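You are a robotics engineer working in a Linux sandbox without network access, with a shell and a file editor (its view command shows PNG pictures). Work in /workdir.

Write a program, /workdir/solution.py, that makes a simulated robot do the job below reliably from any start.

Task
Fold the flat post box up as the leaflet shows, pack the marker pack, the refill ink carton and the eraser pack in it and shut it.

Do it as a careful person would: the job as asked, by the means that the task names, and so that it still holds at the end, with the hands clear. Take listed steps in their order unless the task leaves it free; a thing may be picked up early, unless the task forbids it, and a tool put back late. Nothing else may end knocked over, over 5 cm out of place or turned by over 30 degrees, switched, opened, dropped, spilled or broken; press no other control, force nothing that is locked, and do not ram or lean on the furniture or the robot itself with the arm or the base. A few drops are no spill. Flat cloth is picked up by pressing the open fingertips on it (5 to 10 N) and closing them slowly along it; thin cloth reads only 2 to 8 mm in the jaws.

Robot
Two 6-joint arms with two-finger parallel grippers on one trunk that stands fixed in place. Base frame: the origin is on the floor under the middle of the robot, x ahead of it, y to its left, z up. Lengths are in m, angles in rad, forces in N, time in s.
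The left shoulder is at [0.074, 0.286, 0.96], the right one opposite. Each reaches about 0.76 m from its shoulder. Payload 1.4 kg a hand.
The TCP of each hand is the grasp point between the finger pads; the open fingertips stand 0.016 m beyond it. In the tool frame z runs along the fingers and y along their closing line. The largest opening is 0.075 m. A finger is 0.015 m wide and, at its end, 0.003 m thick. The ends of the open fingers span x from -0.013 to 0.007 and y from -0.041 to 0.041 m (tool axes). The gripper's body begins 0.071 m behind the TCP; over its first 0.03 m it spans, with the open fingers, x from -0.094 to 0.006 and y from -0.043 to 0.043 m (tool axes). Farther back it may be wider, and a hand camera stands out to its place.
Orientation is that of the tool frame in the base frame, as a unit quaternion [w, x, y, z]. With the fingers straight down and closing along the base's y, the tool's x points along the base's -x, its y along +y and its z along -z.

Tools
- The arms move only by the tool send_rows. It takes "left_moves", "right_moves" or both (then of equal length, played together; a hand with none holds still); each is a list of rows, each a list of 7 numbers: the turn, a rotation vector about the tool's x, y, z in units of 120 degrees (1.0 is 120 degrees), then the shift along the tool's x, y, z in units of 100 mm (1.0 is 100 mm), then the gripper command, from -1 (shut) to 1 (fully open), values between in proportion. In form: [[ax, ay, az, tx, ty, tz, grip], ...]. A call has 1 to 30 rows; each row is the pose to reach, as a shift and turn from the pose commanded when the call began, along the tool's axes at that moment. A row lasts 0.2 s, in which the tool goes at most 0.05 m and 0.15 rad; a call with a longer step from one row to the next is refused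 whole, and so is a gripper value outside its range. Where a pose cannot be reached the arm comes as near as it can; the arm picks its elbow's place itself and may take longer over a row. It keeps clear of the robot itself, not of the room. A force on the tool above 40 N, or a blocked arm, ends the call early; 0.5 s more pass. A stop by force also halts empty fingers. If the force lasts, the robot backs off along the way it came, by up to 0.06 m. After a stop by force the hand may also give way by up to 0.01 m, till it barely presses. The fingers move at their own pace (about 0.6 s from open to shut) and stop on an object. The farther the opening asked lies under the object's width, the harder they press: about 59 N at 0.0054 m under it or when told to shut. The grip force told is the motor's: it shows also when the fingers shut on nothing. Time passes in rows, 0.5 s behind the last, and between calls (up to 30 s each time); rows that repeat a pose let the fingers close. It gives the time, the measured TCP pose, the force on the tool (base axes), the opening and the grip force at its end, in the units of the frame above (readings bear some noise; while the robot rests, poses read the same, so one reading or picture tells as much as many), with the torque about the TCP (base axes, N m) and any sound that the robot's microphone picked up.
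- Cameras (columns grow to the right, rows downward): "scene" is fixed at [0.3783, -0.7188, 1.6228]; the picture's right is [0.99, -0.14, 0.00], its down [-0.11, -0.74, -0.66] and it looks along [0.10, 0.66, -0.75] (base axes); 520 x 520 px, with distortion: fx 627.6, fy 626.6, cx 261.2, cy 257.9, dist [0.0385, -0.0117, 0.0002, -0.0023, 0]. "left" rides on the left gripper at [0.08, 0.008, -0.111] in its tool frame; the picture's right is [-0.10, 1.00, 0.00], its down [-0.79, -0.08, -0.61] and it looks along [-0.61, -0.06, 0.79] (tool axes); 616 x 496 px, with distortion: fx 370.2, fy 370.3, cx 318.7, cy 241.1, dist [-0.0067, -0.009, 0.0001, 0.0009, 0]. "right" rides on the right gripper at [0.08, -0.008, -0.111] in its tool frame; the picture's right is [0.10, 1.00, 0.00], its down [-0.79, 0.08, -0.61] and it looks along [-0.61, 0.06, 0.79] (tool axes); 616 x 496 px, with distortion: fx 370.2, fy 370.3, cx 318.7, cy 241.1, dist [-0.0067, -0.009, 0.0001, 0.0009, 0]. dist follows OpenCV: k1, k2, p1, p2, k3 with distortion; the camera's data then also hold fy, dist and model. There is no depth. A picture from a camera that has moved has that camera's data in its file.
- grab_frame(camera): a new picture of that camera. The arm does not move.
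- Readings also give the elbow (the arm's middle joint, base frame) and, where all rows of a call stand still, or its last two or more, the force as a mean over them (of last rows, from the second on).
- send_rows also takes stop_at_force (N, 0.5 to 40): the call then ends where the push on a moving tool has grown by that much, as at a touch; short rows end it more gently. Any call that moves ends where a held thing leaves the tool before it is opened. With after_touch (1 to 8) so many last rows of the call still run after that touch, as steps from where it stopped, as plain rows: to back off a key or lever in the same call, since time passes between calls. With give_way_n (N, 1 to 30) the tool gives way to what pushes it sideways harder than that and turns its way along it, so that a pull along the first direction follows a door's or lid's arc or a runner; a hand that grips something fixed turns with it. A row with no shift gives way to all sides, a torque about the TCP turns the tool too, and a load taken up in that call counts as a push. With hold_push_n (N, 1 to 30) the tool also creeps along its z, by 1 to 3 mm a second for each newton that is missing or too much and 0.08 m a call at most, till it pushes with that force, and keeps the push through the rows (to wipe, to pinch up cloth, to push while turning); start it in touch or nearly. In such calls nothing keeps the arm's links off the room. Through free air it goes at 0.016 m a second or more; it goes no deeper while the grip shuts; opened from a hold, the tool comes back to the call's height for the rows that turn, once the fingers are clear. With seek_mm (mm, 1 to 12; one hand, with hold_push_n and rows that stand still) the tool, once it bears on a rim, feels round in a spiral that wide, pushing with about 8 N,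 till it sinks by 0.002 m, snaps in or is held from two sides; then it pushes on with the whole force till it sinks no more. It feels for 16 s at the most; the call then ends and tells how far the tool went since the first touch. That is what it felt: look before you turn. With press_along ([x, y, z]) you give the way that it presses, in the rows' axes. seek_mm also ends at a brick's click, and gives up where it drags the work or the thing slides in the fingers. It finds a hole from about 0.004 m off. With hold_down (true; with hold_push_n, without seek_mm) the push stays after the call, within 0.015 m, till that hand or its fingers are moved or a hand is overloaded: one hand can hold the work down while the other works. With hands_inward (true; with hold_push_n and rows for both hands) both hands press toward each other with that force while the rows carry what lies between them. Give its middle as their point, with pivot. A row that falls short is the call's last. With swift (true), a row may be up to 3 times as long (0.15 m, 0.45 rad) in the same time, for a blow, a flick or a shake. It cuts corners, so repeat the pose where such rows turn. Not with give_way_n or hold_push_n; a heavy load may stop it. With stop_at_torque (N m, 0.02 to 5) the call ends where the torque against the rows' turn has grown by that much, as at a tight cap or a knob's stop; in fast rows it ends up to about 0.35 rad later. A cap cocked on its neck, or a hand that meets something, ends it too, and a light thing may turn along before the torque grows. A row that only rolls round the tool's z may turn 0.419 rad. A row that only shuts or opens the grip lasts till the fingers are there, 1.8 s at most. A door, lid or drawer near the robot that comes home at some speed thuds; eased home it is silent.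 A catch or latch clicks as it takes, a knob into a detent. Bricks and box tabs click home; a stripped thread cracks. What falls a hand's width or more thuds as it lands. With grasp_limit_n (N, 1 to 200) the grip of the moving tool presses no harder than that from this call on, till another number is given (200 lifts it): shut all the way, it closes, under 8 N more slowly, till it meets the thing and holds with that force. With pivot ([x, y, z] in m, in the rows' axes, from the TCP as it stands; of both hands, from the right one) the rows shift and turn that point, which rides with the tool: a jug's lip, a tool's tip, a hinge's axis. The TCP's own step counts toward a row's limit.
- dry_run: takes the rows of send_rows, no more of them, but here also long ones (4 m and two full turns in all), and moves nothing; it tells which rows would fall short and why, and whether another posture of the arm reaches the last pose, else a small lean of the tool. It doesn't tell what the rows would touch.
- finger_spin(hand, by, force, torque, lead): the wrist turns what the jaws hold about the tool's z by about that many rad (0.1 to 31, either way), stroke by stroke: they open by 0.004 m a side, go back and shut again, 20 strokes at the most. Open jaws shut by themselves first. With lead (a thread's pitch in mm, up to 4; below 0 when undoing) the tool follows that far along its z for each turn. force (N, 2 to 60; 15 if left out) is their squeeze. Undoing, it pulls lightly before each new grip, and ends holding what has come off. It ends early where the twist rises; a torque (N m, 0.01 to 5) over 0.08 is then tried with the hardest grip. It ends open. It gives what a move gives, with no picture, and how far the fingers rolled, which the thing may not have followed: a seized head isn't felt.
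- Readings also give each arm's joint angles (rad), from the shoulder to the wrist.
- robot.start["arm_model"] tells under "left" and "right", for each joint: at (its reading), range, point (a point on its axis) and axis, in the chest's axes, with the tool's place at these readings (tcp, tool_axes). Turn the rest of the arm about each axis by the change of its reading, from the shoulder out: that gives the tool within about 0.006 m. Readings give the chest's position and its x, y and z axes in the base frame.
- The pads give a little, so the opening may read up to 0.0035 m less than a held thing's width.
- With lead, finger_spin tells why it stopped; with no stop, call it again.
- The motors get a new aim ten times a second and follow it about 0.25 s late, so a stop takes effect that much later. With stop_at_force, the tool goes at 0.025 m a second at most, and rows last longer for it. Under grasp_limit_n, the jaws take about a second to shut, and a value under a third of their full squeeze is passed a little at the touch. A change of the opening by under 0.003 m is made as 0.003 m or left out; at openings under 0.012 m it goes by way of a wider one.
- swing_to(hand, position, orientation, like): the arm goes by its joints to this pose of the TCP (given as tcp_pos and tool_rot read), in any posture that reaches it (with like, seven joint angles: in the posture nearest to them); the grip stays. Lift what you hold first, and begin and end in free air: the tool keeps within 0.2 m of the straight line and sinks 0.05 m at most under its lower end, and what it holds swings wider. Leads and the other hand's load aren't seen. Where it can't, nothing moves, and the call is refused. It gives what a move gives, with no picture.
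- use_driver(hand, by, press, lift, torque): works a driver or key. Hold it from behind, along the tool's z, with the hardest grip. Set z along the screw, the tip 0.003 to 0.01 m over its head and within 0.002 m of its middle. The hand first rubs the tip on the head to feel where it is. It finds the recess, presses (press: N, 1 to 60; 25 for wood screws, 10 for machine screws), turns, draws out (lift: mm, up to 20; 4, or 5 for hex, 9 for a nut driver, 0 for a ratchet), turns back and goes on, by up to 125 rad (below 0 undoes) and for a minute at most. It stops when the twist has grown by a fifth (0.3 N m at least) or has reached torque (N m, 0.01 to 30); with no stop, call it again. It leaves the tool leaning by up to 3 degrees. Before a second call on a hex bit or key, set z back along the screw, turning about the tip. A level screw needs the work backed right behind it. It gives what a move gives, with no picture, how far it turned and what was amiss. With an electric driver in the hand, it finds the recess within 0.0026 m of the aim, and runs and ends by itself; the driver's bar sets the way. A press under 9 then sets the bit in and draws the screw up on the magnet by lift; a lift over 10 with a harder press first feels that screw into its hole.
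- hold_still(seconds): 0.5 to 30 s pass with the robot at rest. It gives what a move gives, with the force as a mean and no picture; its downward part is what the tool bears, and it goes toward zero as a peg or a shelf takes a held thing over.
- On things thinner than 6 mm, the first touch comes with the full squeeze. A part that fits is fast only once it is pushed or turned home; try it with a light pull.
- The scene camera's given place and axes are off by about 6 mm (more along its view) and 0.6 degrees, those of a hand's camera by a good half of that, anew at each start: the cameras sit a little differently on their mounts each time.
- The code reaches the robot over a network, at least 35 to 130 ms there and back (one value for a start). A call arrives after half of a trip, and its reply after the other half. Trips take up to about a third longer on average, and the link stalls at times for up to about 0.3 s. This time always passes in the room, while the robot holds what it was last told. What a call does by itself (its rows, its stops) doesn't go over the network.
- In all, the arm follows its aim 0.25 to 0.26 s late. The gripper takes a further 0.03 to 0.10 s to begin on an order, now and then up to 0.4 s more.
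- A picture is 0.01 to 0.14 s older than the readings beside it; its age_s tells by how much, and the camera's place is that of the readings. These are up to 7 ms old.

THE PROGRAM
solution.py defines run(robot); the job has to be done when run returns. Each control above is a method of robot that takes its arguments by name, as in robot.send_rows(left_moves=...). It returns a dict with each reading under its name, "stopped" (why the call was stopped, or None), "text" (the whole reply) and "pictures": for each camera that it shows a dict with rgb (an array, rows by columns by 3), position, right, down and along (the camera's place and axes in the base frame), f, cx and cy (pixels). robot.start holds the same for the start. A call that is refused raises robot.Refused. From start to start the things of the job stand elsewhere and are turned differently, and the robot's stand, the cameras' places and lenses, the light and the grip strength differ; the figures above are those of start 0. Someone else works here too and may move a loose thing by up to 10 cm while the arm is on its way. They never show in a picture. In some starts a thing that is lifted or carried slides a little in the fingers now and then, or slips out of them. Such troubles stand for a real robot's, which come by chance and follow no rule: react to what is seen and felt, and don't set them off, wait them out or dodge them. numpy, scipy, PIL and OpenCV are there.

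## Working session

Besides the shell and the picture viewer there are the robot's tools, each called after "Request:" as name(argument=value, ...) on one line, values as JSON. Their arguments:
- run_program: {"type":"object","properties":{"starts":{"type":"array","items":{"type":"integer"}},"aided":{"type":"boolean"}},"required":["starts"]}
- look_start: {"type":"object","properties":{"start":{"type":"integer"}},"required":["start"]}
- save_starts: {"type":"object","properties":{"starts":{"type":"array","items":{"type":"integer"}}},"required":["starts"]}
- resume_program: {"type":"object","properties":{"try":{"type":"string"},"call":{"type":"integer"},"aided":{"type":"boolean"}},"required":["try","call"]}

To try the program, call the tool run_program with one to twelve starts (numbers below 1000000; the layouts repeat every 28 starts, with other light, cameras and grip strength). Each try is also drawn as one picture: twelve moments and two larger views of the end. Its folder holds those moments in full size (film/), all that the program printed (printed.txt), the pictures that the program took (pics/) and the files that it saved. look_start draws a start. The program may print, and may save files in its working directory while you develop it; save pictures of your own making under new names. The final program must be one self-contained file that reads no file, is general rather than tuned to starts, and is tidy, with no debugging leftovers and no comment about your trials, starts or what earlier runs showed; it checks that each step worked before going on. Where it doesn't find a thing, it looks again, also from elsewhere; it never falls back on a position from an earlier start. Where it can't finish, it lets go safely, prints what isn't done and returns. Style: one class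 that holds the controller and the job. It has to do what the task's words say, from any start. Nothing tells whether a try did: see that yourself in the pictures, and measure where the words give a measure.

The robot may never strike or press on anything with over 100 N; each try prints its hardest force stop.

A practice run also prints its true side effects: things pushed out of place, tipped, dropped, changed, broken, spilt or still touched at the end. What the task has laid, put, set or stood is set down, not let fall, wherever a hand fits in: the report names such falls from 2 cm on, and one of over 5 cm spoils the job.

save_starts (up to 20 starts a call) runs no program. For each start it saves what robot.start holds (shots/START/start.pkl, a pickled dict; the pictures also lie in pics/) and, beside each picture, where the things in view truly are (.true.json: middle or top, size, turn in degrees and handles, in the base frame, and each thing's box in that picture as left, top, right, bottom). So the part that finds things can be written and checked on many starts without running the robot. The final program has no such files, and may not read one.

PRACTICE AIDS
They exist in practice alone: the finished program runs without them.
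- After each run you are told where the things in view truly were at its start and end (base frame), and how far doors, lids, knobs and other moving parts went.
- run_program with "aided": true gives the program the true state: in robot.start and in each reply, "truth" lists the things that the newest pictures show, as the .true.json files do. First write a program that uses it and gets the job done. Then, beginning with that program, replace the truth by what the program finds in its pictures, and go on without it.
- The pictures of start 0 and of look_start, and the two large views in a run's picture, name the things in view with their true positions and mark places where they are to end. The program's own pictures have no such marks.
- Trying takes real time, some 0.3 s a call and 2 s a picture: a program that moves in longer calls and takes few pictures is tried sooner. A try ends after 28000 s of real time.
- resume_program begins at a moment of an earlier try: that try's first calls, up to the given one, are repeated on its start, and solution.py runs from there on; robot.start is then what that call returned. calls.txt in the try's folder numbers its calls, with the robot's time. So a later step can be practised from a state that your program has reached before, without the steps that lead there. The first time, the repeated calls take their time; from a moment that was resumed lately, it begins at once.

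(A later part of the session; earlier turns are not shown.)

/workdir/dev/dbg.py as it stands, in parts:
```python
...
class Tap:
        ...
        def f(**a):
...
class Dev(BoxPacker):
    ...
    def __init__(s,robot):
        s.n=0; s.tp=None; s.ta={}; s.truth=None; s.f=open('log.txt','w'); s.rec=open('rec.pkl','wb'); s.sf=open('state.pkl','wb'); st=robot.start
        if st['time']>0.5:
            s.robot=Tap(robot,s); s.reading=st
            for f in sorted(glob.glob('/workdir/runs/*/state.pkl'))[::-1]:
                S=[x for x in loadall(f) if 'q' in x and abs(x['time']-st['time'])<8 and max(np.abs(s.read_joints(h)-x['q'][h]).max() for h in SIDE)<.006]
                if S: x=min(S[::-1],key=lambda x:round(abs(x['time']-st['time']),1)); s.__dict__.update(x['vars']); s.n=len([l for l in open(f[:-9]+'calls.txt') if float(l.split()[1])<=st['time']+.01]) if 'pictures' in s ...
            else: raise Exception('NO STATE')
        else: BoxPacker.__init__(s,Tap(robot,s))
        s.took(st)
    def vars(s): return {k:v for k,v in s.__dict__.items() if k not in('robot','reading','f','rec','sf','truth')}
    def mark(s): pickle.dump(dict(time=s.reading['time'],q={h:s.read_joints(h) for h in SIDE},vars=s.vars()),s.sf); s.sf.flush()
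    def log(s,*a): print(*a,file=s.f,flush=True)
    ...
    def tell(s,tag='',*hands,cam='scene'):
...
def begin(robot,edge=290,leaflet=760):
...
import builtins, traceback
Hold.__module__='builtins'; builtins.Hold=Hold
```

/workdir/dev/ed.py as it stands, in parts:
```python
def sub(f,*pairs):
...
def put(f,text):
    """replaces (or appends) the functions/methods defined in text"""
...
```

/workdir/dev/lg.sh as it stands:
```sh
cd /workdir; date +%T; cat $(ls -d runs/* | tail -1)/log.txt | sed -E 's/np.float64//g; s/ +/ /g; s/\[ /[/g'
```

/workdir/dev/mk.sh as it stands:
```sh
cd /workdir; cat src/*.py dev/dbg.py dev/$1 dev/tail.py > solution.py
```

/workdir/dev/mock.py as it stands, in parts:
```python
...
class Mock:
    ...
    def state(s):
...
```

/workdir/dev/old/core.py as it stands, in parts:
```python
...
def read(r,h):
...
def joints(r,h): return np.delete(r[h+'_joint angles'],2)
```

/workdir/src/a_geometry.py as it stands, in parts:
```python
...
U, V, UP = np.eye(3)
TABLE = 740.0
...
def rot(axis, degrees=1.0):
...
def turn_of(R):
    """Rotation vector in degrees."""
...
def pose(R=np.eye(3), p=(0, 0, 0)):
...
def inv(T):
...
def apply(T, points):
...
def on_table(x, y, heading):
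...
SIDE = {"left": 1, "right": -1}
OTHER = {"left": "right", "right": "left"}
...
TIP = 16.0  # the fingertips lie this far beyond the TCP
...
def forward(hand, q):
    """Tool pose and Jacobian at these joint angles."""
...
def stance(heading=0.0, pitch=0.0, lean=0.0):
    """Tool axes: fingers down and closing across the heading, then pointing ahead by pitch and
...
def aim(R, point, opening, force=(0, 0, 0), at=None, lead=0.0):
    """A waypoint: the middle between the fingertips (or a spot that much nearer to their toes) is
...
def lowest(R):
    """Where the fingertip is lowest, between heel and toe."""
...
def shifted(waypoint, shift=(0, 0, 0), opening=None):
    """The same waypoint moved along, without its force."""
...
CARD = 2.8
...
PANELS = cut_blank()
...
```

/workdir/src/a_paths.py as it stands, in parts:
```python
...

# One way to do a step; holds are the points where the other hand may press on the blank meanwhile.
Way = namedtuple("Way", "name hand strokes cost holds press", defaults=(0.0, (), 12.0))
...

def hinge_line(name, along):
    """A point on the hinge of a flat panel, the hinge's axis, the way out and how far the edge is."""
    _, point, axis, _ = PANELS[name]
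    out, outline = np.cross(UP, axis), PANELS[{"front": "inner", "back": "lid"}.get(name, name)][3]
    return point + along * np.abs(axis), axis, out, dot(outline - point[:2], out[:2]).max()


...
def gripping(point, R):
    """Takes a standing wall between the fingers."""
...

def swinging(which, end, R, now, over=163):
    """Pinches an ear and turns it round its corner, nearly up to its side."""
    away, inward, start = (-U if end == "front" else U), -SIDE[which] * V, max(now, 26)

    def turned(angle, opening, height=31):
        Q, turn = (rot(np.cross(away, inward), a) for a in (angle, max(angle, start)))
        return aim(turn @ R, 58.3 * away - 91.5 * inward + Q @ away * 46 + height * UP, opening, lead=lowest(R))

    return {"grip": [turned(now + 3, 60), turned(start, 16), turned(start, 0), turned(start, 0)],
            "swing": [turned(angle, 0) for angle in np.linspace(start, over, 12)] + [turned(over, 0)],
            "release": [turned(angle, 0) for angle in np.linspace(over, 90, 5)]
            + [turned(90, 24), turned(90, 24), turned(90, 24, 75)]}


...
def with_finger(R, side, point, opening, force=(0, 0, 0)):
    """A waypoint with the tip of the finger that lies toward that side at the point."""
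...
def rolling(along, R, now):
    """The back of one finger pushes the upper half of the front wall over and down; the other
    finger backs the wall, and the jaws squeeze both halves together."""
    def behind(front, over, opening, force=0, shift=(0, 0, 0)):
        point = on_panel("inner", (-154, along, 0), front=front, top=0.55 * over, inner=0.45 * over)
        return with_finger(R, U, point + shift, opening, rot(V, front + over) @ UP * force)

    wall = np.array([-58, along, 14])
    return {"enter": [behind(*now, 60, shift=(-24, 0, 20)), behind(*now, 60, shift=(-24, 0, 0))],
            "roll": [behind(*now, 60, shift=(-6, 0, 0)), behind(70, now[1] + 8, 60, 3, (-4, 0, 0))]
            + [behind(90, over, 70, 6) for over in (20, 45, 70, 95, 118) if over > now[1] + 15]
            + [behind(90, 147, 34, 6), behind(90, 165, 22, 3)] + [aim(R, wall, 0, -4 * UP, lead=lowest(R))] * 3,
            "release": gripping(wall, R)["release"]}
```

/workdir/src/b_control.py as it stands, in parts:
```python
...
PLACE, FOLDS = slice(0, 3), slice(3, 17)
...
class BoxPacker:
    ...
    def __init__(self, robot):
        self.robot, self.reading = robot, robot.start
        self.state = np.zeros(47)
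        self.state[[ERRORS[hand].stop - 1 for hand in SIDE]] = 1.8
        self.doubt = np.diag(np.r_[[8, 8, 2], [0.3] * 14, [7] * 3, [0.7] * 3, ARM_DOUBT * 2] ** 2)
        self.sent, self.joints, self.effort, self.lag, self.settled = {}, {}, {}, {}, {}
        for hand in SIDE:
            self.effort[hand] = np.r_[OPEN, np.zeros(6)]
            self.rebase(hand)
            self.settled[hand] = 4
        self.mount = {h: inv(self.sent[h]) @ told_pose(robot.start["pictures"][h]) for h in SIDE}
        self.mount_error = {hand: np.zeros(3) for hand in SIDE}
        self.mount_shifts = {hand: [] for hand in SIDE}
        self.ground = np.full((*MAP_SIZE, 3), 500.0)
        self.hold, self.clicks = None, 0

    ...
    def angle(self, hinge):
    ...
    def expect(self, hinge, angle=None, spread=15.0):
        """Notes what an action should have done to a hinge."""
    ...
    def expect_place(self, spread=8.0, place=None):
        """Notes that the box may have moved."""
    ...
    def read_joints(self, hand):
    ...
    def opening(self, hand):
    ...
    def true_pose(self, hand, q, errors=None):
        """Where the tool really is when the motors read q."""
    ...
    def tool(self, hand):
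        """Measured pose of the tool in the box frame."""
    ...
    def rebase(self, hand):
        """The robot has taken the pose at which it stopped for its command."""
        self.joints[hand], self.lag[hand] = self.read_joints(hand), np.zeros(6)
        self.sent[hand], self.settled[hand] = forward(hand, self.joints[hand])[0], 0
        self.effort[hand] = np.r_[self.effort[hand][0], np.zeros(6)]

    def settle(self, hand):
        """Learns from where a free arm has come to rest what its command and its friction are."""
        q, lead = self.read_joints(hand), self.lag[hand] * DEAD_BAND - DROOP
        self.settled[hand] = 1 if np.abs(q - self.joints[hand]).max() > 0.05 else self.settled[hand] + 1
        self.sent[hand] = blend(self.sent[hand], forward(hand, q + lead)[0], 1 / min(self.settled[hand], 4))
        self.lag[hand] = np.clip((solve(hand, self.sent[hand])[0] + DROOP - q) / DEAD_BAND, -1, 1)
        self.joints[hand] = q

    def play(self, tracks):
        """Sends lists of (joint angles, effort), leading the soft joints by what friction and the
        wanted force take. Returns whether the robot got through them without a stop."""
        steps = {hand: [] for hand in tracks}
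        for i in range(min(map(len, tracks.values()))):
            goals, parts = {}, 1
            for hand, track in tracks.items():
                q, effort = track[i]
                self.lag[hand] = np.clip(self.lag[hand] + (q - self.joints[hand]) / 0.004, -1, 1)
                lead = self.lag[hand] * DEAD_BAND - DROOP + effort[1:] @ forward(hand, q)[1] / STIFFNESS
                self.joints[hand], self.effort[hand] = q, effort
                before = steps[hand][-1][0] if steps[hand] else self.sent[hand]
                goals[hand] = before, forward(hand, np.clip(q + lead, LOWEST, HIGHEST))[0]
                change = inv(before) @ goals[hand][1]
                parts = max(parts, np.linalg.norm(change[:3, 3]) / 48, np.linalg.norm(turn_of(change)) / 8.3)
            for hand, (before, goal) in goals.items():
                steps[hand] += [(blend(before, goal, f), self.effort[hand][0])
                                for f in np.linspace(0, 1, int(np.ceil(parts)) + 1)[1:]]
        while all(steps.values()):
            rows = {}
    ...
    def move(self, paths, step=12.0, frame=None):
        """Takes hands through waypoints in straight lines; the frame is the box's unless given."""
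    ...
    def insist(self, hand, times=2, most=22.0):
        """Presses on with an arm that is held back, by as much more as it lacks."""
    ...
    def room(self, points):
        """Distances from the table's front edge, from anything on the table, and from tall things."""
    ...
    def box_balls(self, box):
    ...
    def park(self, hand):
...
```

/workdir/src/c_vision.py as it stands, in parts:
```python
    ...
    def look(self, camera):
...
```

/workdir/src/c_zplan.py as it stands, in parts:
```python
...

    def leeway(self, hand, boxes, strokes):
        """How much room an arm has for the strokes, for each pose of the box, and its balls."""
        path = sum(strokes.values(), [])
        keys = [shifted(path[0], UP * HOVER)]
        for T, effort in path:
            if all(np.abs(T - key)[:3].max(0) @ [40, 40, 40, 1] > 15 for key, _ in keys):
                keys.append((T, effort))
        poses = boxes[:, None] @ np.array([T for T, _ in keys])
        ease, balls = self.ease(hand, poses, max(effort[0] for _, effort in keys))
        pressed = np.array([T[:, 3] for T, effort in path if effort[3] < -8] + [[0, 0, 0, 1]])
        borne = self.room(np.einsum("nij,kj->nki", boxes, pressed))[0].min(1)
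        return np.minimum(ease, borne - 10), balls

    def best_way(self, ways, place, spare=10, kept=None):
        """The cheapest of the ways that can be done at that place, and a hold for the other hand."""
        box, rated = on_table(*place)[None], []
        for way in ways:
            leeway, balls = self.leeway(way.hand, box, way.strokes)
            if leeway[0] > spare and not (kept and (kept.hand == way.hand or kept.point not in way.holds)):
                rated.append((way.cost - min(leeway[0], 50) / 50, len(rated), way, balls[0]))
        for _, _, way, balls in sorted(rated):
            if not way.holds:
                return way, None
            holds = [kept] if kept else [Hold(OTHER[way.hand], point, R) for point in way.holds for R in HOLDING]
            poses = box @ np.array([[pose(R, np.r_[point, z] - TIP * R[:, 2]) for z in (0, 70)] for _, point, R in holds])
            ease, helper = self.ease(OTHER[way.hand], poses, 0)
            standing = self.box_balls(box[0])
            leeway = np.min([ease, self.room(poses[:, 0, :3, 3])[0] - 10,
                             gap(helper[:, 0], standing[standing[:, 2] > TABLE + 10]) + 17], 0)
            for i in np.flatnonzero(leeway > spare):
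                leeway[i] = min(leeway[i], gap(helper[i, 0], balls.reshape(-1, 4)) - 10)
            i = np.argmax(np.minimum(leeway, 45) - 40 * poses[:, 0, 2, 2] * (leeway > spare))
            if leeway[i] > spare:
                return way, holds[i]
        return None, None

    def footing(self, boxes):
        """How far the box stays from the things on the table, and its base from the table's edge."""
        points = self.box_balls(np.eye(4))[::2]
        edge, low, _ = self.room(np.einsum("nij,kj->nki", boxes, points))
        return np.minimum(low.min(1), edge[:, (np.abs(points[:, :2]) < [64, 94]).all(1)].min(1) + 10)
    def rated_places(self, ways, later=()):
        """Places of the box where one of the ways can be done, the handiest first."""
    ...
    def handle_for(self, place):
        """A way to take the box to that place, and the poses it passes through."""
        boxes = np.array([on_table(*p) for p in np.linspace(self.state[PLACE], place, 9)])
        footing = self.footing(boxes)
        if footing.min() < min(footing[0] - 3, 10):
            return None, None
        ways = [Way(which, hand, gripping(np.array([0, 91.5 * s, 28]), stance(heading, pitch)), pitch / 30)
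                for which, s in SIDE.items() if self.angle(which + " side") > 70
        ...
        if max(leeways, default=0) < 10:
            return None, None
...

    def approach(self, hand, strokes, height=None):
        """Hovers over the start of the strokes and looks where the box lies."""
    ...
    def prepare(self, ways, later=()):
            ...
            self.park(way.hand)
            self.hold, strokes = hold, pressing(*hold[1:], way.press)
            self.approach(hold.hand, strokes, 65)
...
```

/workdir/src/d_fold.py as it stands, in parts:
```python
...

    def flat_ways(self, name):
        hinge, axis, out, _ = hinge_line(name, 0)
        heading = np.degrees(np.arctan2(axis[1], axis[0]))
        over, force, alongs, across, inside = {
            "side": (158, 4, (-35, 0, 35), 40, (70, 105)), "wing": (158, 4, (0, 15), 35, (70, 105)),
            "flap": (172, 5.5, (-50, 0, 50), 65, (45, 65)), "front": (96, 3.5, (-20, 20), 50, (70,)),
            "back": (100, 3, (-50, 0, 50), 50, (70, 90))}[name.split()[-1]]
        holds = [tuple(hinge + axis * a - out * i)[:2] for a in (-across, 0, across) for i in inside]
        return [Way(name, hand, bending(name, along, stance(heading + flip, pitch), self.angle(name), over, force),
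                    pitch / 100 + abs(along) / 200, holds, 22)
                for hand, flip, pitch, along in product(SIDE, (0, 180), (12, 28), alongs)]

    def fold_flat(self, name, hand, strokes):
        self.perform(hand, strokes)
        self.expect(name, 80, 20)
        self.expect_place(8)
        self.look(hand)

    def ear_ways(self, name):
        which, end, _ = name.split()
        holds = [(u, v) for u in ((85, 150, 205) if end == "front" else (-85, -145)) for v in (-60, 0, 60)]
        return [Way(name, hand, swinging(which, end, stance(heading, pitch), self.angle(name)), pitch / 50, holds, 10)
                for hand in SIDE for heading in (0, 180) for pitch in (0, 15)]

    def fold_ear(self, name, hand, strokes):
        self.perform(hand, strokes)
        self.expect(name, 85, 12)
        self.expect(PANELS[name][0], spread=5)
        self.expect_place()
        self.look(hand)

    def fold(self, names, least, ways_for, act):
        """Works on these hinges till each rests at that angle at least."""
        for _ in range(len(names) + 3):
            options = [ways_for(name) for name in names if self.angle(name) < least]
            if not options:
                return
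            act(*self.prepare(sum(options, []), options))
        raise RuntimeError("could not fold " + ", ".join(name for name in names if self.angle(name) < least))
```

```bash
cd /workdir && cp -r src bak/src3 && cat > /tmp/e.py <<'EOF'
exec(open('/workdir/dev/ed.py').read())
s=open('/workdir/src/a_paths.py').read()
a=s.index('# One way to do a step'); b=s.index('def hinge_line')
s=s[:a]+'''# One way to do a step; holds are the ways in which the other hand may keep the blank still meanwhile.
Way = namedtuple("Way", "name hand strokes cost holds", defaults=(0.0, ()))
Hold = namedtuple("Hold", "point R force opening")
HOVER = 55.0
GIVE = 4.5  # mm that a hand gives way to one newton from the side
PACE = {"prise": 4, "enter": 4, "lift": 4, "hold": 9, "bend": 8, "roll": 8, "release": 16}  # mm a row
PRESSING = [stance(heading, pitch, lean) for heading in range(0, 360, 30)
            for pitch, lean in ((0, 0), (30, 0), (0, 25), (0, -25), (25, 25), (25, -25))]


def press_holds(points, force):
    return [Hold((*point[:2], CARD), R, force, 0) for point in points for R in PRESSING]


def grip_holds(points, force, heading=0):
    return [Hold(point, stance(heading + flip, pitch), force, 36)
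            for point in points for flip in (0, 180) for pitch in (-25, 0, 20, 40)]


'''+s[b:]
open('/workdir/src/a_paths.py','w').write(s)
drop('src/a_paths.py','pressing','gripping')
sub('src/a_paths.py','def swinging','''def holding(point, R, force, opening):
    """Takes a standing wall between the fingers, or sets them on the card if they are shut, and presses down."""
    def at(height, opening, force=0):
        return aim(R, point + height * UP, opening, -UP * force, lead=lowest(R))

    return {"hold": [at(3, opening), at(3, 0)] + [at(0, 0)] * (3 if opening else 1) + [at(0, 0, force)],
            "release": [at(0, 0), at(2, opening), at(4, opening), at(6, opening), at(60, opening)]}


def swinging''','gripping(wall, R)["release"]','holding(wall, R, 0, 30)["release"]')
put('src/a_paths.py','''
def bending(name, along, R, now, over, force, lifted=False):
    """A finger's pad pushes against the edge of a panel, lifts it, gets behind it and bends it so
    far over that it springs back to upright. The edge has to be off the table for that: a panel
    that the other hand can't lift is first prised up by friction, till its crease gives."""
    hinge, axis, out, length = hinge_line(name, along)
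    gap, push = length * np.sin(np.radians(np.clip(now, 0, 90))), 2.2 * force

    def at(angle, force=(0, 0, 0), drop=0.0, outside=0.0, lean=15):
        point = hinge + rot(axis, angle) @ (out * length - UP * CARD / 2) - drop * rot(axis, max(angle, 90)) @ out
        return with_finger(rot(axis, -np.interp(angle, (30, 90), (lean, 5))) @ R, out, point + out * outside,
                           np.interp(angle, (30, 90), (60, 26)), force)

    def behind(angle, force):
        return at(angle, rot(axis, angle) @ UP * force, 10)

    def land(push, lean):
        return [at(0, drop=-5, outside=7, lean=lean), at(0, -4 * UP, outside=7, lean=lean),
                at(0, -5 * UP - push * out, lean=lean), at(0, -2 * UP - push * out, lean=lean)]

    strokes = {"prise": land(4.5 * force, 6)} if gap < 4 and not lifted else {}
    if gap < 12:
        drop = 8 * lifted
        now, strokes["enter"] = np.degrees(drop / length), land(push, 15)
    else:
        drop = 9
        strokes["enter"] = [at(now, drop=-5, outside=12), at(now, drop=drop, outside=12), at(now, drop=drop)]
    strokes["lift"] = [at(max(angle, now), (UP * angle / 100 - out) * push * (now < 42), drop) for angle in (12, 26)]
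    strokes["bend"] = [at(angle, (UP / 4 - out) * 1.5 * force, 8) for angle in (42,) if angle > now] + [
        behind(angle, force) for angle in (60, 75, 90, 110, 130, 148, 160, over) if now < angle <= over]
    rest = max(over - 78, 40)
    strokes["release"] = [behind(over - back, force * (1 - back / 75)) for back in (25, 50)] + [
        at(rest, drop=10, outside=4), shifted(at(rest, outside=4), 40 * UP)]
    return strokes
''')
sub('src/b_control.py','self.hold, self.clicks = None, 0','self.helper, self.hold, self.clicks = None, None, 0')
put('src/c_zplan.py','''
    def leeway(self, hand, boxes, strokes):
        """How much room an arm has for the strokes, for each pose of the box, and its balls."""
        path = sum(strokes.values(), [])
        keys = [shifted(path[0], UP * HOVER)]
        for T, effort in path + [shifted(point, GIVE * point[1][1:4] * [1, 1, 0]) for point in path]:
            if all(np.abs(T - key)[:3].max(0) @ [40, 40, 40, 1] > 20 for key, _ in keys):
                keys.append((T, effort))
        poses = boxes[:, None] @ np.array([T for T, _ in keys])
        ease, balls = self.ease(hand, poses, max(effort[0] for _, effort in keys))
        pressed = np.array([T[:, 3] for T, effort in path if effort[3] < -8] + [[0, 0, 0, 1]])
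        borne = self.room(np.einsum("nij,kj->nki", boxes, pressed))[0].min(1)
        return np.minimum(ease, borne - 10), balls

    def best_way(self, ways, place, spare=10):
        """The cheapest of the ways that can be done at that place, and a hold for the other hand.
        A hand that holds the blank already keeps its hold."""
        box, rated = on_table(*place)[None], []
        for way in ways:
            if not self.hold or (way.hand != self.helper and self.hold.point in [hold.point for hold in way.holds]):
                leeway, balls = self.leeway(way.hand, box, way.strokes)
                if leeway[0] > spare:
                    rated.append((way.cost - min(leeway[0], 50) / 50, len(rated), way, balls[0]))
        standing = self.box_balls(box[0])
        standing = standing[standing[:, 2] > TABLE + 10]
        for _, _, way, balls in sorted(rated):
            if not way.holds:
                return way, None
            holds = [self.hold] if self.hold else way.holds
            poses = box @ np.array([[pose(hold.R, hold.point + z * UP - TIP * hold.R[:, 2]) for z in (0, 70)] for hold in holds])
            ease, helper = self.ease(OTHER[way.hand], poses, 0)
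            leeway = np.min([ease, self.room(poses[:, 0, :3, 3])[0] - 10,
                             gap(helper[:, 0], standing) + [17 + 2 * hold.opening for hold in holds]], 0)
            for i in np.flatnonzero(leeway > spare):
                leeway[i] = min(leeway[i], gap(helper[i, 0], balls.reshape(-1, 4)))
            i = np.argmax(np.minimum(leeway, 45) - 40 * poses[:, 0, 2, 2] * (leeway > spare))
            if leeway[i] > spare:
                return way, holds[i]
        return None, None

    def handle_for(self, place):
        """A way to take the box to that place, and the poses it passes through."""
        boxes = np.array([on_table(*p) for p in np.linspace(self.state[PLACE], place, 9)])
        footing = self.footing(boxes)
        if footing.min() < min(footing[0] - 3, 10):
            return None, None
        ways = [Way("base", hand, holding(*hold), 3 * hold.R[2, 2]) for hand in SIDE for hold in self.walls("side", 0)]
        leeways = [self.leeway(way.hand, boxes, way.strokes)[0].min() for way in ways]
        if max(leeways, default=0) < 10:
            return None, None
        return ways[np.argmax([min(room, 50) / 25 - way.cost - 9 * (room < 10) for way, room in zip(ways, leeways)])], boxes

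    def walls(self, kind, force, alongs=(0,)):
        """Holds on the sides or wings that stand."""
        return grip_holds([tuple(PANELS[f"{which} {kind}"][1] + (along, 0, 20)) for which in SIDE for along in alongs
                           if self.angle(f"{which} {kind}") > 70], force)

    def carry(self, way, boxes):
        """Slides the box through these poses."""
        hand, strokes = way.hand, way.strokes
        self.park(OTHER[hand])
        self.approach(hand, strokes)
        held = shifted(strokes["hold"][-1], 3 * UP)
        self.move({hand: strokes["hold"] + [held] + [(inv(self.box) @ box @ held[0], held[1]) for box in boxes[1:]]}, step=18)
        self.expect_place(6, (*boxes[-1, :2, 3], turn_of(boxes[-1])[2]))
        self.move({hand: strokes["release"]}, step=18)
        self.look(hand)

    def prepare(self, ways, later=()):
        """Moves the box if it must, sets the helping hand on it and hovers with the working one."""
        way, hold = self.best_way(ways, self.state[PLACE], 3) if self.hold else (None, None)
        for _ in range(0 if way else 4):
            self.let_go()
            way, hold = self.best_way(ways, self.state[PLACE])
            if way:
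                break
            for place in self.rated_places(ways, later)[:400]:
                handle, boxes = self.handle_for(place)
                if handle and self.best_way(ways, place, 18)[0]:
                    self.log("carry to", place, handle.hand)
                    self.carry(handle, boxes)
                    break
            else:
                break
        if not way:
            raise RuntimeError("found no place where the arms reach the box")
        self.log("way", way.name, way.hand, next(iter(way.strokes.values()))[0][0][:3, 2], hold and np.array(hold.point), hold and hold.R[:, 2])
        if not hold:
            self.park(OTHER[way.hand])
        elif not self.hold:
            self.park(way.hand)
            self.helper, self.hold = OTHER[way.hand], hold
            self.approach(self.helper, holding(*hold), 65)
            self.move({self.helper: holding(*hold)["hold"]}, PACE["hold"])
            self.expect_place()
        self.approach(way.hand, way.strokes)
        return way[:3]

    def work(self, hand, path, step=12.0, rise=0.0):
        """Moves one hand while the other, if it holds the blank, leans against its push. That hand
        may also lift the blank, or set it down again."""
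        paths = {hand: path}
        if self.hold:
            T = pose(p=rise * UP) @ inv(self.box) @ self.true_pose(self.helper, self.joints[self.helper])
            down = UP * (self.hold.force * (rise < 0) if rise else -self.effort[self.helper][3])
            share = 1.0 if self.hold.opening else 0.45
            paths[self.helper] = [(T, aim(T[:3, :3], UP, 0, -down - [share, share, 0] * push[1:4])[1]) for _, push in path]
        return self.move(paths, step)

    def let_go(self):
        """Takes the helping hand off the blank."""
        if self.hold:
            path = holding(*self.hold)["release"]
            self.move({self.helper: path}, 14, self.true_pose(self.helper, self.joints[self.helper]) @ inv(path[0][0]))
            self.helper = self.hold = None
            self.expect_place()

    def fingertips(self, hand):
        return apply(self.tool(hand), TIP * UP)

    def retreat(self, hand):
        """Lets go and rises from wherever the hand is."""
        here = self.tool(hand), self.effort[hand]
        self.work(hand, [shifted(here, UP * height, max(self.opening(hand), 30)) for height in (4, 4, 60)])

    def perform(self, hand, strokes, lift=0.0):
        """Runs the strokes from the hover and leaves the hand in free air; the other hand lifts the
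        blank while this one enters. Returns whether there was no stop."""
        through = self.work(hand, [shifted(next(iter(strokes.values()))[0], (6 + lift) * UP)], rise=lift)
        for key, path in strokes.items():
            through = through and self.work(hand, path, PACE.get(key, 12))
            if key == "enter" and lift:
                self.tell("entered", hand, cam=hand)
                through = through and self.work(hand, path[-1:], 5, -lift)
            if key == "bend":
                through = through and self.insist(hand, 3)
            self.tell(key, hand, cam=hand)
        if not through:
            self.retreat(hand)
        self.settle(hand)
        return through
''')
put('src/d_fold.py','''
    def flat_ways(self, name):
        kind, ways = name.split()[-1], []
        over, force, alongs = {"side": (158, 4, (-30, 0, 30)), "wing": (158, 4, (0,)), "flap": (172, 5.5, (-45, 0, 45)),
                               "front": (96, 3.5, (-20, 20))}[kind]
        for along in alongs:
            hinge, axis, out, _ = hinge_line(name, along)
            holds = {"front": self.walls("side", 14, (-20, 10)), "flap": self.walls("wing", 14)}.get(
                kind, press_holds([hinge + axis * a - out * i for a in (-20, 0, 20) for i in (120, 145)], 25))
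            heading = np.degrees(np.arctan2(axis[1], axis[0]))
            for flip, pitch in product((0, 180), (12, 28)):
                strokes = bending(name, along, stance(heading + flip, pitch), self.angle(name), over, force, kind == name)
                ways += [Way(name, hand, strokes, pitch / 100 + abs(along) / 200, holds) for hand in SIDE]
        return ways

    def prise(self, name, hand, path):
        """Pushes against the edge of a flat panel and rises till the crease gives or the finger slips."""
        length, (T, effort) = hinge_line(name, 0)[3], path[-1]
        through = self.work(hand, path[:1]) and self.work(hand, path, PACE["prise"])
        start = self.fingertips(hand)
        self.tell("pushed", hand, self.helper, cam=hand)
        for rise in range(10, 61, 5):
            moved = self.fingertips(hand) - start
            if not through or moved[2] > 0.48 * length or np.hypot(*moved[:2]) > 20:
                break
            through = self.work(hand, [(pose(p=rise * UP) @ T, effort)], 5)
            self.tell(rise, hand, cam=hand)
        self.retreat(hand)
        self.settle(hand)

    def fold_flat(self, name, hand, strokes):
        if "prise" in strokes:
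            self.prise(name, hand, strokes["prise"])
            self.expect(name, 15, 15)
        else:
            self.perform(hand, strokes, {"front": 22, "flap": 13}.get(name, 0))
            self.expect(name, 80, 20)
        self.expect_place(8)
        self.look(hand)
''')
sub('dev/dbg.py',"s.log('resumed',f[14:-10],s.n); break","s.log('resumed',f[14:-10],s.n); s.upgrade(); break",
"    def vars(s)","""    def upgrade(s):
        if s.hold is None: s.helper=None
        elif isinstance(s.hold[0],str): s.helper,s.hold=s.hold[0],Hold((*s.hold[1],CARD),s.hold[2],20,0)
    def vars(s)""","Hold.__module__='builtins'","Hold.__new__.__defaults__=(0,); Hold.__module__='builtins'")
EOF
python3 /tmp/e.py; cat > dev/y.py <<'EOF'
def run(robot):
    b=begin(robot)
    for k in ('front','top','inner'): b.expect(k,b.ta[k],1)
    b.fold(['left wing','right wing'],80,b.flat_ways,b.fold_flat)
    b.fold(['flap'],95,b.flat_ways,b.fold_flat)
    b.let_go(); b.tell('end')
EOF
sed -i 's/for _ in range(len(names) + 3):/for _ in range(2 * len(names) + 3):/' src/d_fold.py
sh dev/mk.sh y.py; time python3 dev/mock.py 043 223
```

```text
call 285 arms gap 1
resumed 043_start0 218
carry to [450.  125.  114.8] left
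way right wing left [-0.2  0.1 -1. ] [155.   58.2   2.8] [ 0.4 -0.4 -0.8]
way right wing left [-0.5  0.2 -0.9] [155.   58.2   2.8] [ 0.4 -0.4 -0.8]
carry to [500.   50.  150.8] left
way left wing right [ 0.2 -0.1 -1. ] [155.  -58.2   2.8] [ 0.2  0.4 -0.9]
way left wing right [ 0.2 -0.3 -0.9] [155.  -58.2   2.8] [ 0.2  0.4 -0.9]
way flap left [-0.3  0.2 -0.9] [175.   86.8  21.4] [ 0.4 -0.  -0.9]
way flap left [-0.1  0.2 -1. ] [175.   86.8  21.4] [ 0.4 -0.  -0.9]
way flap left [-0.1  0.2 -1. ] [175.   86.8  21.4] [ 0.4 -0.  -0.9]
way flap left [-0.1  0.2 -1. ] [175.   86.8  21.4] [ 0.4 -0.  -0.9]
way flap left [-0.1  0.2 -1. ] [175.   86.8  21.4] [ 0.4 -0.  -0.9]
CRASH RuntimeError('could not fold flap') [('run', 1189), ('run', 1184), ('fold', 1074)]
 mock ok 336 calls 203.2 s
real	1m30.289s
user	1m29.279s
sys	0m0.605s
```

Request:
resume_program(try="043_start0", call=223, aided=true)

```text
start 0: the program ran to its end; ended at 638 s after 134 calls; force stops 0; side effects: post box lid is still touched; picture: runs/045_start0/film.png
truly, at the start (base frame, m): flat post box middle [0.441, 0.028, 0.741], turned -80.0 degrees; marker pack middle [0.481, -0.239, 0.758], turned 106.0 degrees; flat post box inside top [0.442, 0.029, 0.743], turned -80.0 degrees; refill ink carton middle [0.568, -0.238, 0.76], turned 99.0 degrees; eraser pack middle [0.639, -0.19, 0.757], turned 111.0 degrees; flat post box inner wall middle [0.303, 0.005, 0.741], turned to -0.0 degrees (shut 90.0, open 0.0); flat post box wall top middle [0.329, 0.009, 0.741], turned to -0.0 degrees (shut 90.0, open 0.0); flat post box front wall middle [0.356, 0.014, 0.741], turned to -0.0 degrees (shut 90.0, open 0.0); flat post box left front ear middle [0.335, 0.128, 0.741],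 turned to -0.0 degrees (shut 90.0, open 0.0); flat post box right front ear middle [0.374, -0.1, 0.741], turned to -0.0 degrees (shut 90.0, open 0.0); flat post box left side middle [0.421, 0.142, 0.741], turned to 0.0 degrees (shut 90.0, open 0.0); flat post box right side middle [0.46, -0.086, 0.741], turned to 0.0 degrees (shut 90.0, open 0.0); flat post box back wall middle [0.525, 0.043, 0.741], turned to -0.0 degrees (shut 90.0, open 0.0); flat post box left back ear middle [0.505, 0.156, 0.741], turned to 0.0 degrees (shut 90.0, open 0.0); flat post box right back ear middle [0.544, -0.071, 0.741], turned to 0.0 degrees (shut 90.0, open 0.0); flat post box lid middle [0.605, 0.056, 0.741], turned to -0.0 degrees (shut 90.0, open 0.0)
truly, at the end (base frame, m): flat post box middle [0.46, 0.131, 0.742], turned 25.0 degrees; marker pack middle [0.481, -0.239, 0.758], turned 106.0 degrees; flat post box inside top [0.459, 0.133, 0.743], turned 25.0 degrees; refill ink carton middle [0.568, -0.238, 0.76], turned 99.0 degrees; eraser pack middle [0.639, -0.19, 0.757], turned 111.0 degrees; flat post box left lid wing middle [0.294, 0.241, 0.742], turned to 0.4 degrees (shut 90.0, open 0.0); flat post box lid middle [0.391, 0.282, 0.741], turned to 0.1 degrees (shut 90.0, open 0.0); flat post box right lid wing middle [0.478, 0.326, 0.756], turned to 54.0 degrees (shut 90.0, open 0.0); flat post box left back ear middle [0.376, 0.159, 0.765], turned to 85.1 degrees (shut 90.0, open 0.0); flat post box back wall middle [0.424, 0.209, 0.741], turned to -0.1 degrees (shut 90.0, open 0.0); flat post box lid flap middle [0.359, 0.351, 0.741], turned to 0.1 degrees (shut 90.0, open 0.0); flat post box right back ear middle [0.494, 0.214, 0.766], turned to 84.9 degrees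 (shut 90.0, open 0.0); flat post box left side middle [0.377, 0.093, 0.766], turned to 90.0 degrees (shut 90.0, open 0.0); flat post box right side middle [0.544, 0.17, 0.766], turned to 89.0 degrees (shut 90.0, open 0.0); flat post box left front ear middle [0.428, 0.052, 0.766], turned to 89.6 degrees (shut 90.0, open 0.0); flat post box inner wall middle [0.483, 0.082, 0.766], turned to 93.9 degrees (shut 90.0, open 0.0)
truly, parts that move: flat post box inner wall turns from 90 (shut) to 0 (open) degrees: -0 at the start, -0 to 93.9 on the way, 93.9 at the end; flat post box wall top turns from 90 (shut) to 0 (open) degrees: -0 at the start, -0 to 85.3 on the way, 85.2 at the end; flat post box front wall turns from 90 (shut) to 0 (open) degrees: -0 at the start, -0 to 89.4 on the way, 89.4 at the end; flat post box left front ear turns from 90 (shut) to 0 (open) degrees: -0 at the start, -0 to 89.6 on the way, 89.6 at the end; flat post box right front ear turns from 90 (shut) to 0 (open) degrees: -0 at the start, -0 to -0 on the way, -0 at the end; flat post box left side turns from 90 (shut) to 0 (open) degrees: 0 at the start, 0 to 90.1 on the way, 90 at the end; flat post box right side turns from 90 (shut) to 0 (open) degrees: 0 at the start, 0 to 89 on the way, 89 at the end; flat post box back wall turns from 90 (shut) to 0 (open) degrees: -0 at the start, -0.2 to -0 on the way, -0.1 at the end
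```

```bash
sh /workdir/dev/lg.sh
```

```text
14:18:22
resumed 043_start0 223
carry to [450. 125. 114.8] left
231 look l 0.74 [-3. -0.5 0.1] 
way right wing left [-0.2 0.1 -1. ] [155. 58.2 2.8] [0.4 -0.4 -0.8]
239 look l 0.77 [-3. 0.9 0.1] 
243 pushed l [167. -89.5 3.2] F [2 -9 9] w60/3N r [158.4 65. -4.3] F [-3 13 29] w0/45N [459. 129. 115.] 
245 10 l [166.8 -89.9 4.1] F [4 -3 2] w61/4N [459. 129. 115.] 
247 15 l [167.2 -89.1 4.4] F [3 -6 0] w61/5N [459. 129. 115.] 
249 20 l [167.1 -89.4 5.9] F [3 -8 -1] w61/5N [459. 129. 115.] 
251 25 l [167.1 -89.4 7.3] F [2 -8 -3] w61/5N [459. 129. 115.] rw=5
253 30 l [167.1 -89.3 9.2] F [2 -10 -3] w61/5N [459. 129. 115.] rw=7
255 35 l [166.2 -89.4 13.1] F [1 -10 -4] w61/5N [459. 129. 115.] rw=12
257 40 l [166.6 -87.4 17.7] F [3 -7 -3] w61/4N [459. 129. 115.] rw=20
259 45 l [166.2 -84.7 26. ] F [2 -9 -2] w61/4N [459. 130. 115.] rw=32
261 look l 0.75 [-3.7 0.7 0. ] rw=11(12)
way right wing left [-0.5 0.2 -0.9] [155. 58.2 2.8] [0.4 -0.4 -0.8]
263 look l 0.75 [-3.9 1.3 0.1] 
267 enter l [171.2 -97.4 10.7] F [2 -2 5] w60/1N [459. 130. 115.] rw=12
269 lift l [171. -87.9 20.5] F [1 -5 -2] w60/2N [459. 130. 115.] rw=23
274 bend l [169.9 -67. 14.1] F [1 -4 5] w26/2N [459. 130. 115.] rw=93
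276 release l [172.4 -79.4 86.8] F [-1 -4 -4] w32/0N [459. 130. 114.] rw=52
277 look l 0.77 [-3.2 1.9 0.4] rw=50(52)
way right wing left [-0.5 0.2 -0.9] [155. 58.2 2.8] [0.4 -0.4 -0.8]
279 look l 0.77 [-3.6 2.2 0.4] 
283 enter l [172.9 -88.3 30.3] F [0 -12 -3] w49/0N [459. 130. 114.] 
285 lift l [173.2 -87.5 29.9] F [0 -6 -1] w49/0N [459. 130. 114.] 
290 bend l [170.6 -66.7 13.2] F [0 -2 5] w27/2N [459. 130. 114.] rw=93
292 release l [173. -81.8 85.6] F [-1 0 -4] w33/0N [460. 130. 115.] rw=53
293 look l 0.77 [-3.4 2.6 0.4] rw=51(53)
way right wing left [-0.5 0.2 -0.9] [155. 58.2 2.8] [0.4 -0.4 -0.8]
295 look l 0.79 [-3.7 2.4 0.4] 
299 enter l [173. -88. 31.4] F [-1 -11 -3] w48/0N [460. 131. 115.] 
301 lift l [173.1 -87.7 30.6] F [0 -5 -2] w48/0N [460. 131. 115.] 
306 bend l [171.4 -66.1 13.8] F [1 -4 6] w27/3N [460. 131. 115.] rw=94
308 release l [174. -81.1 86.7] F [-1 0 -3] w33/0N [460. 131. 115.] rw=54
309 look l 0.76 [-3.6 2.1 0.3] rw=53(54)
way right wing left [-0.5 0.2 -0.9] [155. 58.2 2.8] [0.4 -0.4 -0.8]
311 look l 0.78 [-4.1 2.1 0.2] 
315 enter l [169.4 -91.3 30.8] F [-1 -10 -3] w48/0N [460. 131. 115.] 
317 lift l [169.2 -91.8 31.3] F [0 -6 -2] w48/0N [460. 131. 115.] 
322 bend l [167.3 -67.2 14.7] F [1 -4 4] w27/2N [460. 131. 115.] rw=92
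324 release l [170.1 -83.9 85.6] F [-2 -4 -4] w33/0N [460. 131. 115.] rw=54
325 look l 0.80 [-3.8 2.1 0.3] rw=53(54)
way right wing left [-0.5 0.2 -0.9] [155. 58.2 2.8] [0.4 -0.4 -0.8]
327 look l 0.78 [-4. 2.2 0.3] 
331 enter l [168.4 -90.8 30.9] F [-1 -10 -3] w48/0N [460. 131. 115.] 
333 lift l [168.6 -89.9 30.1] F [0 -5 -2] w48/0N [460. 131. 115.] 
338 bend l [166.9 -66.9 14.8] F [1 -3 5] w27/2N [460. 131. 115.] rw=92
340 release l [168.4 -84.6 85.8] F [0 0 -3] w32/0N [460. 131. 115.] rw=54
341 look l 0.78 [-3.4 2.1 0.2] rw=53(54)
way right wing left [-0.5 0.2 -0.9] [155. 58.2 2.8] [0.4 -0.4 -0.8]
343 look l 0.78 [-3.7 2.1 0.3] 
347 enter l [172.4 -88.2 32.3] F [0 -6 -1] w47/0N [460. 131. 115.] 
349 lift l [172.4 -88.2 32.3] F [-1 -6 -2] w47/0N [460. 131. 115.] 
354 bend l [170.3 -66.7 14.4] F [0 -5 5] w26/2N [460. 131. 115.] rw=93
356 release l [172.9 -82. 86.2] F [0 1 -2] w32/0N [460. 131. 115.] rw=54
357 look l 0.76 [-3.6 1.9 0.2] rw=53(54)
CRASH RuntimeError('could not fold left wing, right wing') [('run', 1189), ('run', 1183), ('fold', 1074)]
```

```bash
cd /workdir && cat > /tmp/e.py <<'EOF'
exec(open('/workdir/dev/ed.py').read())
sub('src/b_control.py','self.sent, self.joints, self.effort, self.lag, self.settled = {}, {}, {}, {}, {}','self.sent, self.joints, self.effort, self.lag, self.extra, self.settled = ({} for _ in range(6))',
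'self.joints[hand], self.lag[hand] = self.read_joints(hand), np.zeros(6)','self.joints[hand], self.lag[hand], self.extra[hand] = self.read_joints(hand), np.zeros(6), np.zeros(6)',
'''        self.joints[hand] = q

''','''        self.joints[hand], self.extra[hand] = q, np.zeros(6)

''',
'''                self.joints[hand], self.effort[hand] = q, effort
''','''                lead += self.extra[hand] * min(np.linalg.norm(effort[1:4]) / 3.5, 1)
                self.joints[hand], self.effort[hand] = q, effort
''')
put('src/b_control.py','''
    def insist(self, hand, times=1, most=75.0):
        """Leads an arm that pushes and is held back by as much more as it lacks, up to a limit."""
        q = self.joints[hand]
        J = forward(hand, q)[1][:3]
        for _ in range(times):
            lack = q - self.read_joints(hand)
            if np.linalg.norm(J @ lack) < 3:
                break
            extra = self.extra[hand] + lack
            self.extra[hand] = extra * min(1, most / np.linalg.norm(J @ extra))
            if not self.play({hand: [(q, self.effort[hand])]}):
                return False
        return True
''')
put('src/c_zplan.py','''
    def perform(self, hand, strokes, lift=0.0):
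        """Runs the strokes from the hover and leaves the hand in free air; the other hand lifts the
        blank while this one enters. Returns whether there was no stop."""
        through = self.work(hand, [shifted(next(iter(strokes.values()))[0], (6 + lift) * UP)], rise=lift)
        for key, path in strokes.items():
            if key == "bend":
                for point in path:
                    through = through and self.work(hand, [point], PACE[key]) and self.insist(hand, 4 if point is path[-1] else 2)
                    self.tell((forward(hand, self.joints[hand])[1][:3] @ self.extra[hand] @ self.box[:3, :3]).round(), hand, cam=hand)
            else:
                through = through and self.work(hand, path, PACE.get(key, 12))
                self.tell(key, hand, cam=hand)
            if key == "enter" and lift:
                through = through and self.work(hand, path[-1:], 5, -lift)
                self.tell("down", hand, self.helper, cam=hand)
        if not through:
            self.retreat(hand)
        self.settle(hand)
        return through
''')
sub('src/d_fold.py','"wing": (158, 4, (0,))','"wing": (160, 5, (5,))','range(10, 61, 5)','range(15, 81, 5)')
sub('src/a_paths.py','land(4.5 * force, 6)','land(19, 6)','(60, 75, 90, 110, 130, 148, 160, over) if now < angle <= over]','(60, 75, 90, 110, 130, 148, over) if now < angle <= over]')
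sub('dev/dbg.py',"    def upgrade(s):\n","    def upgrade(s):\n        if 'extra' not in s.__dict__: s.extra={h:np.zeros(6) for h in SIDE}\n")
EOF
python3 /tmp/e.py; sh dev/mk.sh y.py; python3 dev/mock.py 045 261 | tail -3
```

```text
way flap left [-0.1  0.2 -1. ] [175.   86.8  21.4] [ 0.4 -0.  -0.9]
CRASH RuntimeError('could not fold flap') [('run', 1196), ('run', 1191), ('fold', 1080)]
 mock ok 422 calls 181.4 s
```

Request:
resume_program(try="045_start0", call=261, aided=true)

```text
start 0: the program ran to its end; ended at 765 s after 263 calls; force stops 0; side effects: post box lid is still touched; picture: runs/046_start0/film.png
truly, at the start (base frame, m): flat post box middle [0.441, 0.028, 0.741], turned -80.0 degrees; marker pack middle [0.481, -0.239, 0.758], turned 106.0 degrees; flat post box inside top [0.442, 0.029, 0.743], turned -80.0 degrees; refill ink carton middle [0.568, -0.238, 0.76], turned 99.0 degrees; eraser pack middle [0.639, -0.19, 0.757], turned 111.0 degrees; flat post box inner wall middle [0.303, 0.005, 0.741], turned to -0.0 degrees (shut 90.0, open 0.0); flat post box wall top middle [0.329, 0.009, 0.741], turned to -0.0 degrees (shut 90.0, open 0.0); flat post box front wall middle [0.356, 0.014, 0.741], turned to -0.0 degrees (shut 90.0, open 0.0); flat post box left front ear middle [0.335, 0.128, 0.741], turned to -0.0 degrees (shut 90.0, open 0.0); flat post box right front ear middle [0.374, -0.1, 0.741], turned to -0.0 degrees (shut 90.0, open 0.0); flat post box left side middle [0.421, 0.142, 0.741], turned to 0.0 degrees (shut 90.0, open 0.0); flat post box right side middle [0.46, -0.086, 0.741], turned to 0.0 degrees (shut 90.0, open 0.0); flat post box back wall middle [0.525, 0.043, 0.741], turned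 to -0.0 degrees (shut 90.0, open 0.0); flat post box left back ear middle [0.505, 0.156, 0.741], turned to 0.0 degrees (shut 90.0, open 0.0); flat post box right back ear middle [0.544, -0.071, 0.741], turned to 0.0 degrees (shut 90.0, open 0.0); flat post box lid middle [0.605, 0.056, 0.741], turned to -0.0 degrees (shut 90.0, open 0.0)
truly, at the end (base frame, m): flat post box middle [0.464, 0.137, 0.742], turned 25.0 degrees; marker pack middle [0.481, -0.239, 0.758], turned 106.0 degrees; flat post box inside top [0.463, 0.138, 0.743], turned 25.0 degrees; refill ink carton middle [0.568, -0.238, 0.76], turned 99.0 degrees; eraser pack middle [0.639, -0.19, 0.757], turned 111.0 degrees; flat post box left lid wing middle [0.298, 0.246, 0.742], turned to 0.3 degrees (shut 90.0, open 0.0); flat post box lid middle [0.394, 0.288, 0.741], turned to 0.0 degrees (shut 90.0, open 0.0); flat post box back wall middle [0.428, 0.215, 0.741], turned to -0.0 degrees (shut 90.0, open 0.0); flat post box left back ear middle [0.38, 0.164, 0.765], turned to 85.1 degrees (shut 90.0, open 0.0); flat post box right lid wing middle [0.487, 0.333, 0.748], turned to 22.3 degrees (shut 90.0, open 0.0); flat post box lid flap middle [0.362, 0.357, 0.742], turned to 0.1 degrees (shut 90.0, open 0.0); flat post box right back ear middle [0.498, 0.219, 0.766], turned to 84.9 degrees (shut 90.0, open 0.0); flat post box left side middle [0.381, 0.098, 0.766], turned to 90.0 degrees (shut 90.0, open 0.0); flat post box right side middle [0.548, 0.175, 0.766], turned to 88.9 degrees (shut 90.0, open 0.0); flat post box left front ear middle [0.432, 0.058, 0.766], turned to 89.6 degrees (shut 90.0, open 0.0); flat post box inner wall middle [0.487, 0.087, 0.766], turned to 93.9 degrees (shut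 90.0, open 0.0)
truly, parts that move: flat post box inner wall turns from 90 (shut) to 0 (open) degrees: -0 at the start, -0 to 93.9 on the way, 93.9 at the end; flat post box wall top turns from 90 (shut) to 0 (open) degrees: -0 at the start, -0 to 85.3 on the way, 85.2 at the end; flat post box front wall turns from 90 (shut) to 0 (open) degrees: -0 at the start, -0 to 89.4 on the way, 89.4 at the end; flat post box left front ear turns from 90 (shut) to 0 (open) degrees: -0 at the start, -0 to 89.6 on the way, 89.6 at the end; flat post box right front ear turns from 90 (shut) to 0 (open) degrees: -0 at the start, -0 to -0 on the way, -0 at the end; flat post box left side turns from 90 (shut) to 0 (open) degrees: 0 at the start, 0 to 90.1 on the way, 90 at the end; flat post box right side turns from 90 (shut) to 0 (open) degrees: 0 at the start, 0 to 89 on the way, 88.9 at the end; flat post box back wall turns from 90 (shut) to 0 (open) degrees: -0 at the start, -0.2 to -0 on the way, -0 at the end
```

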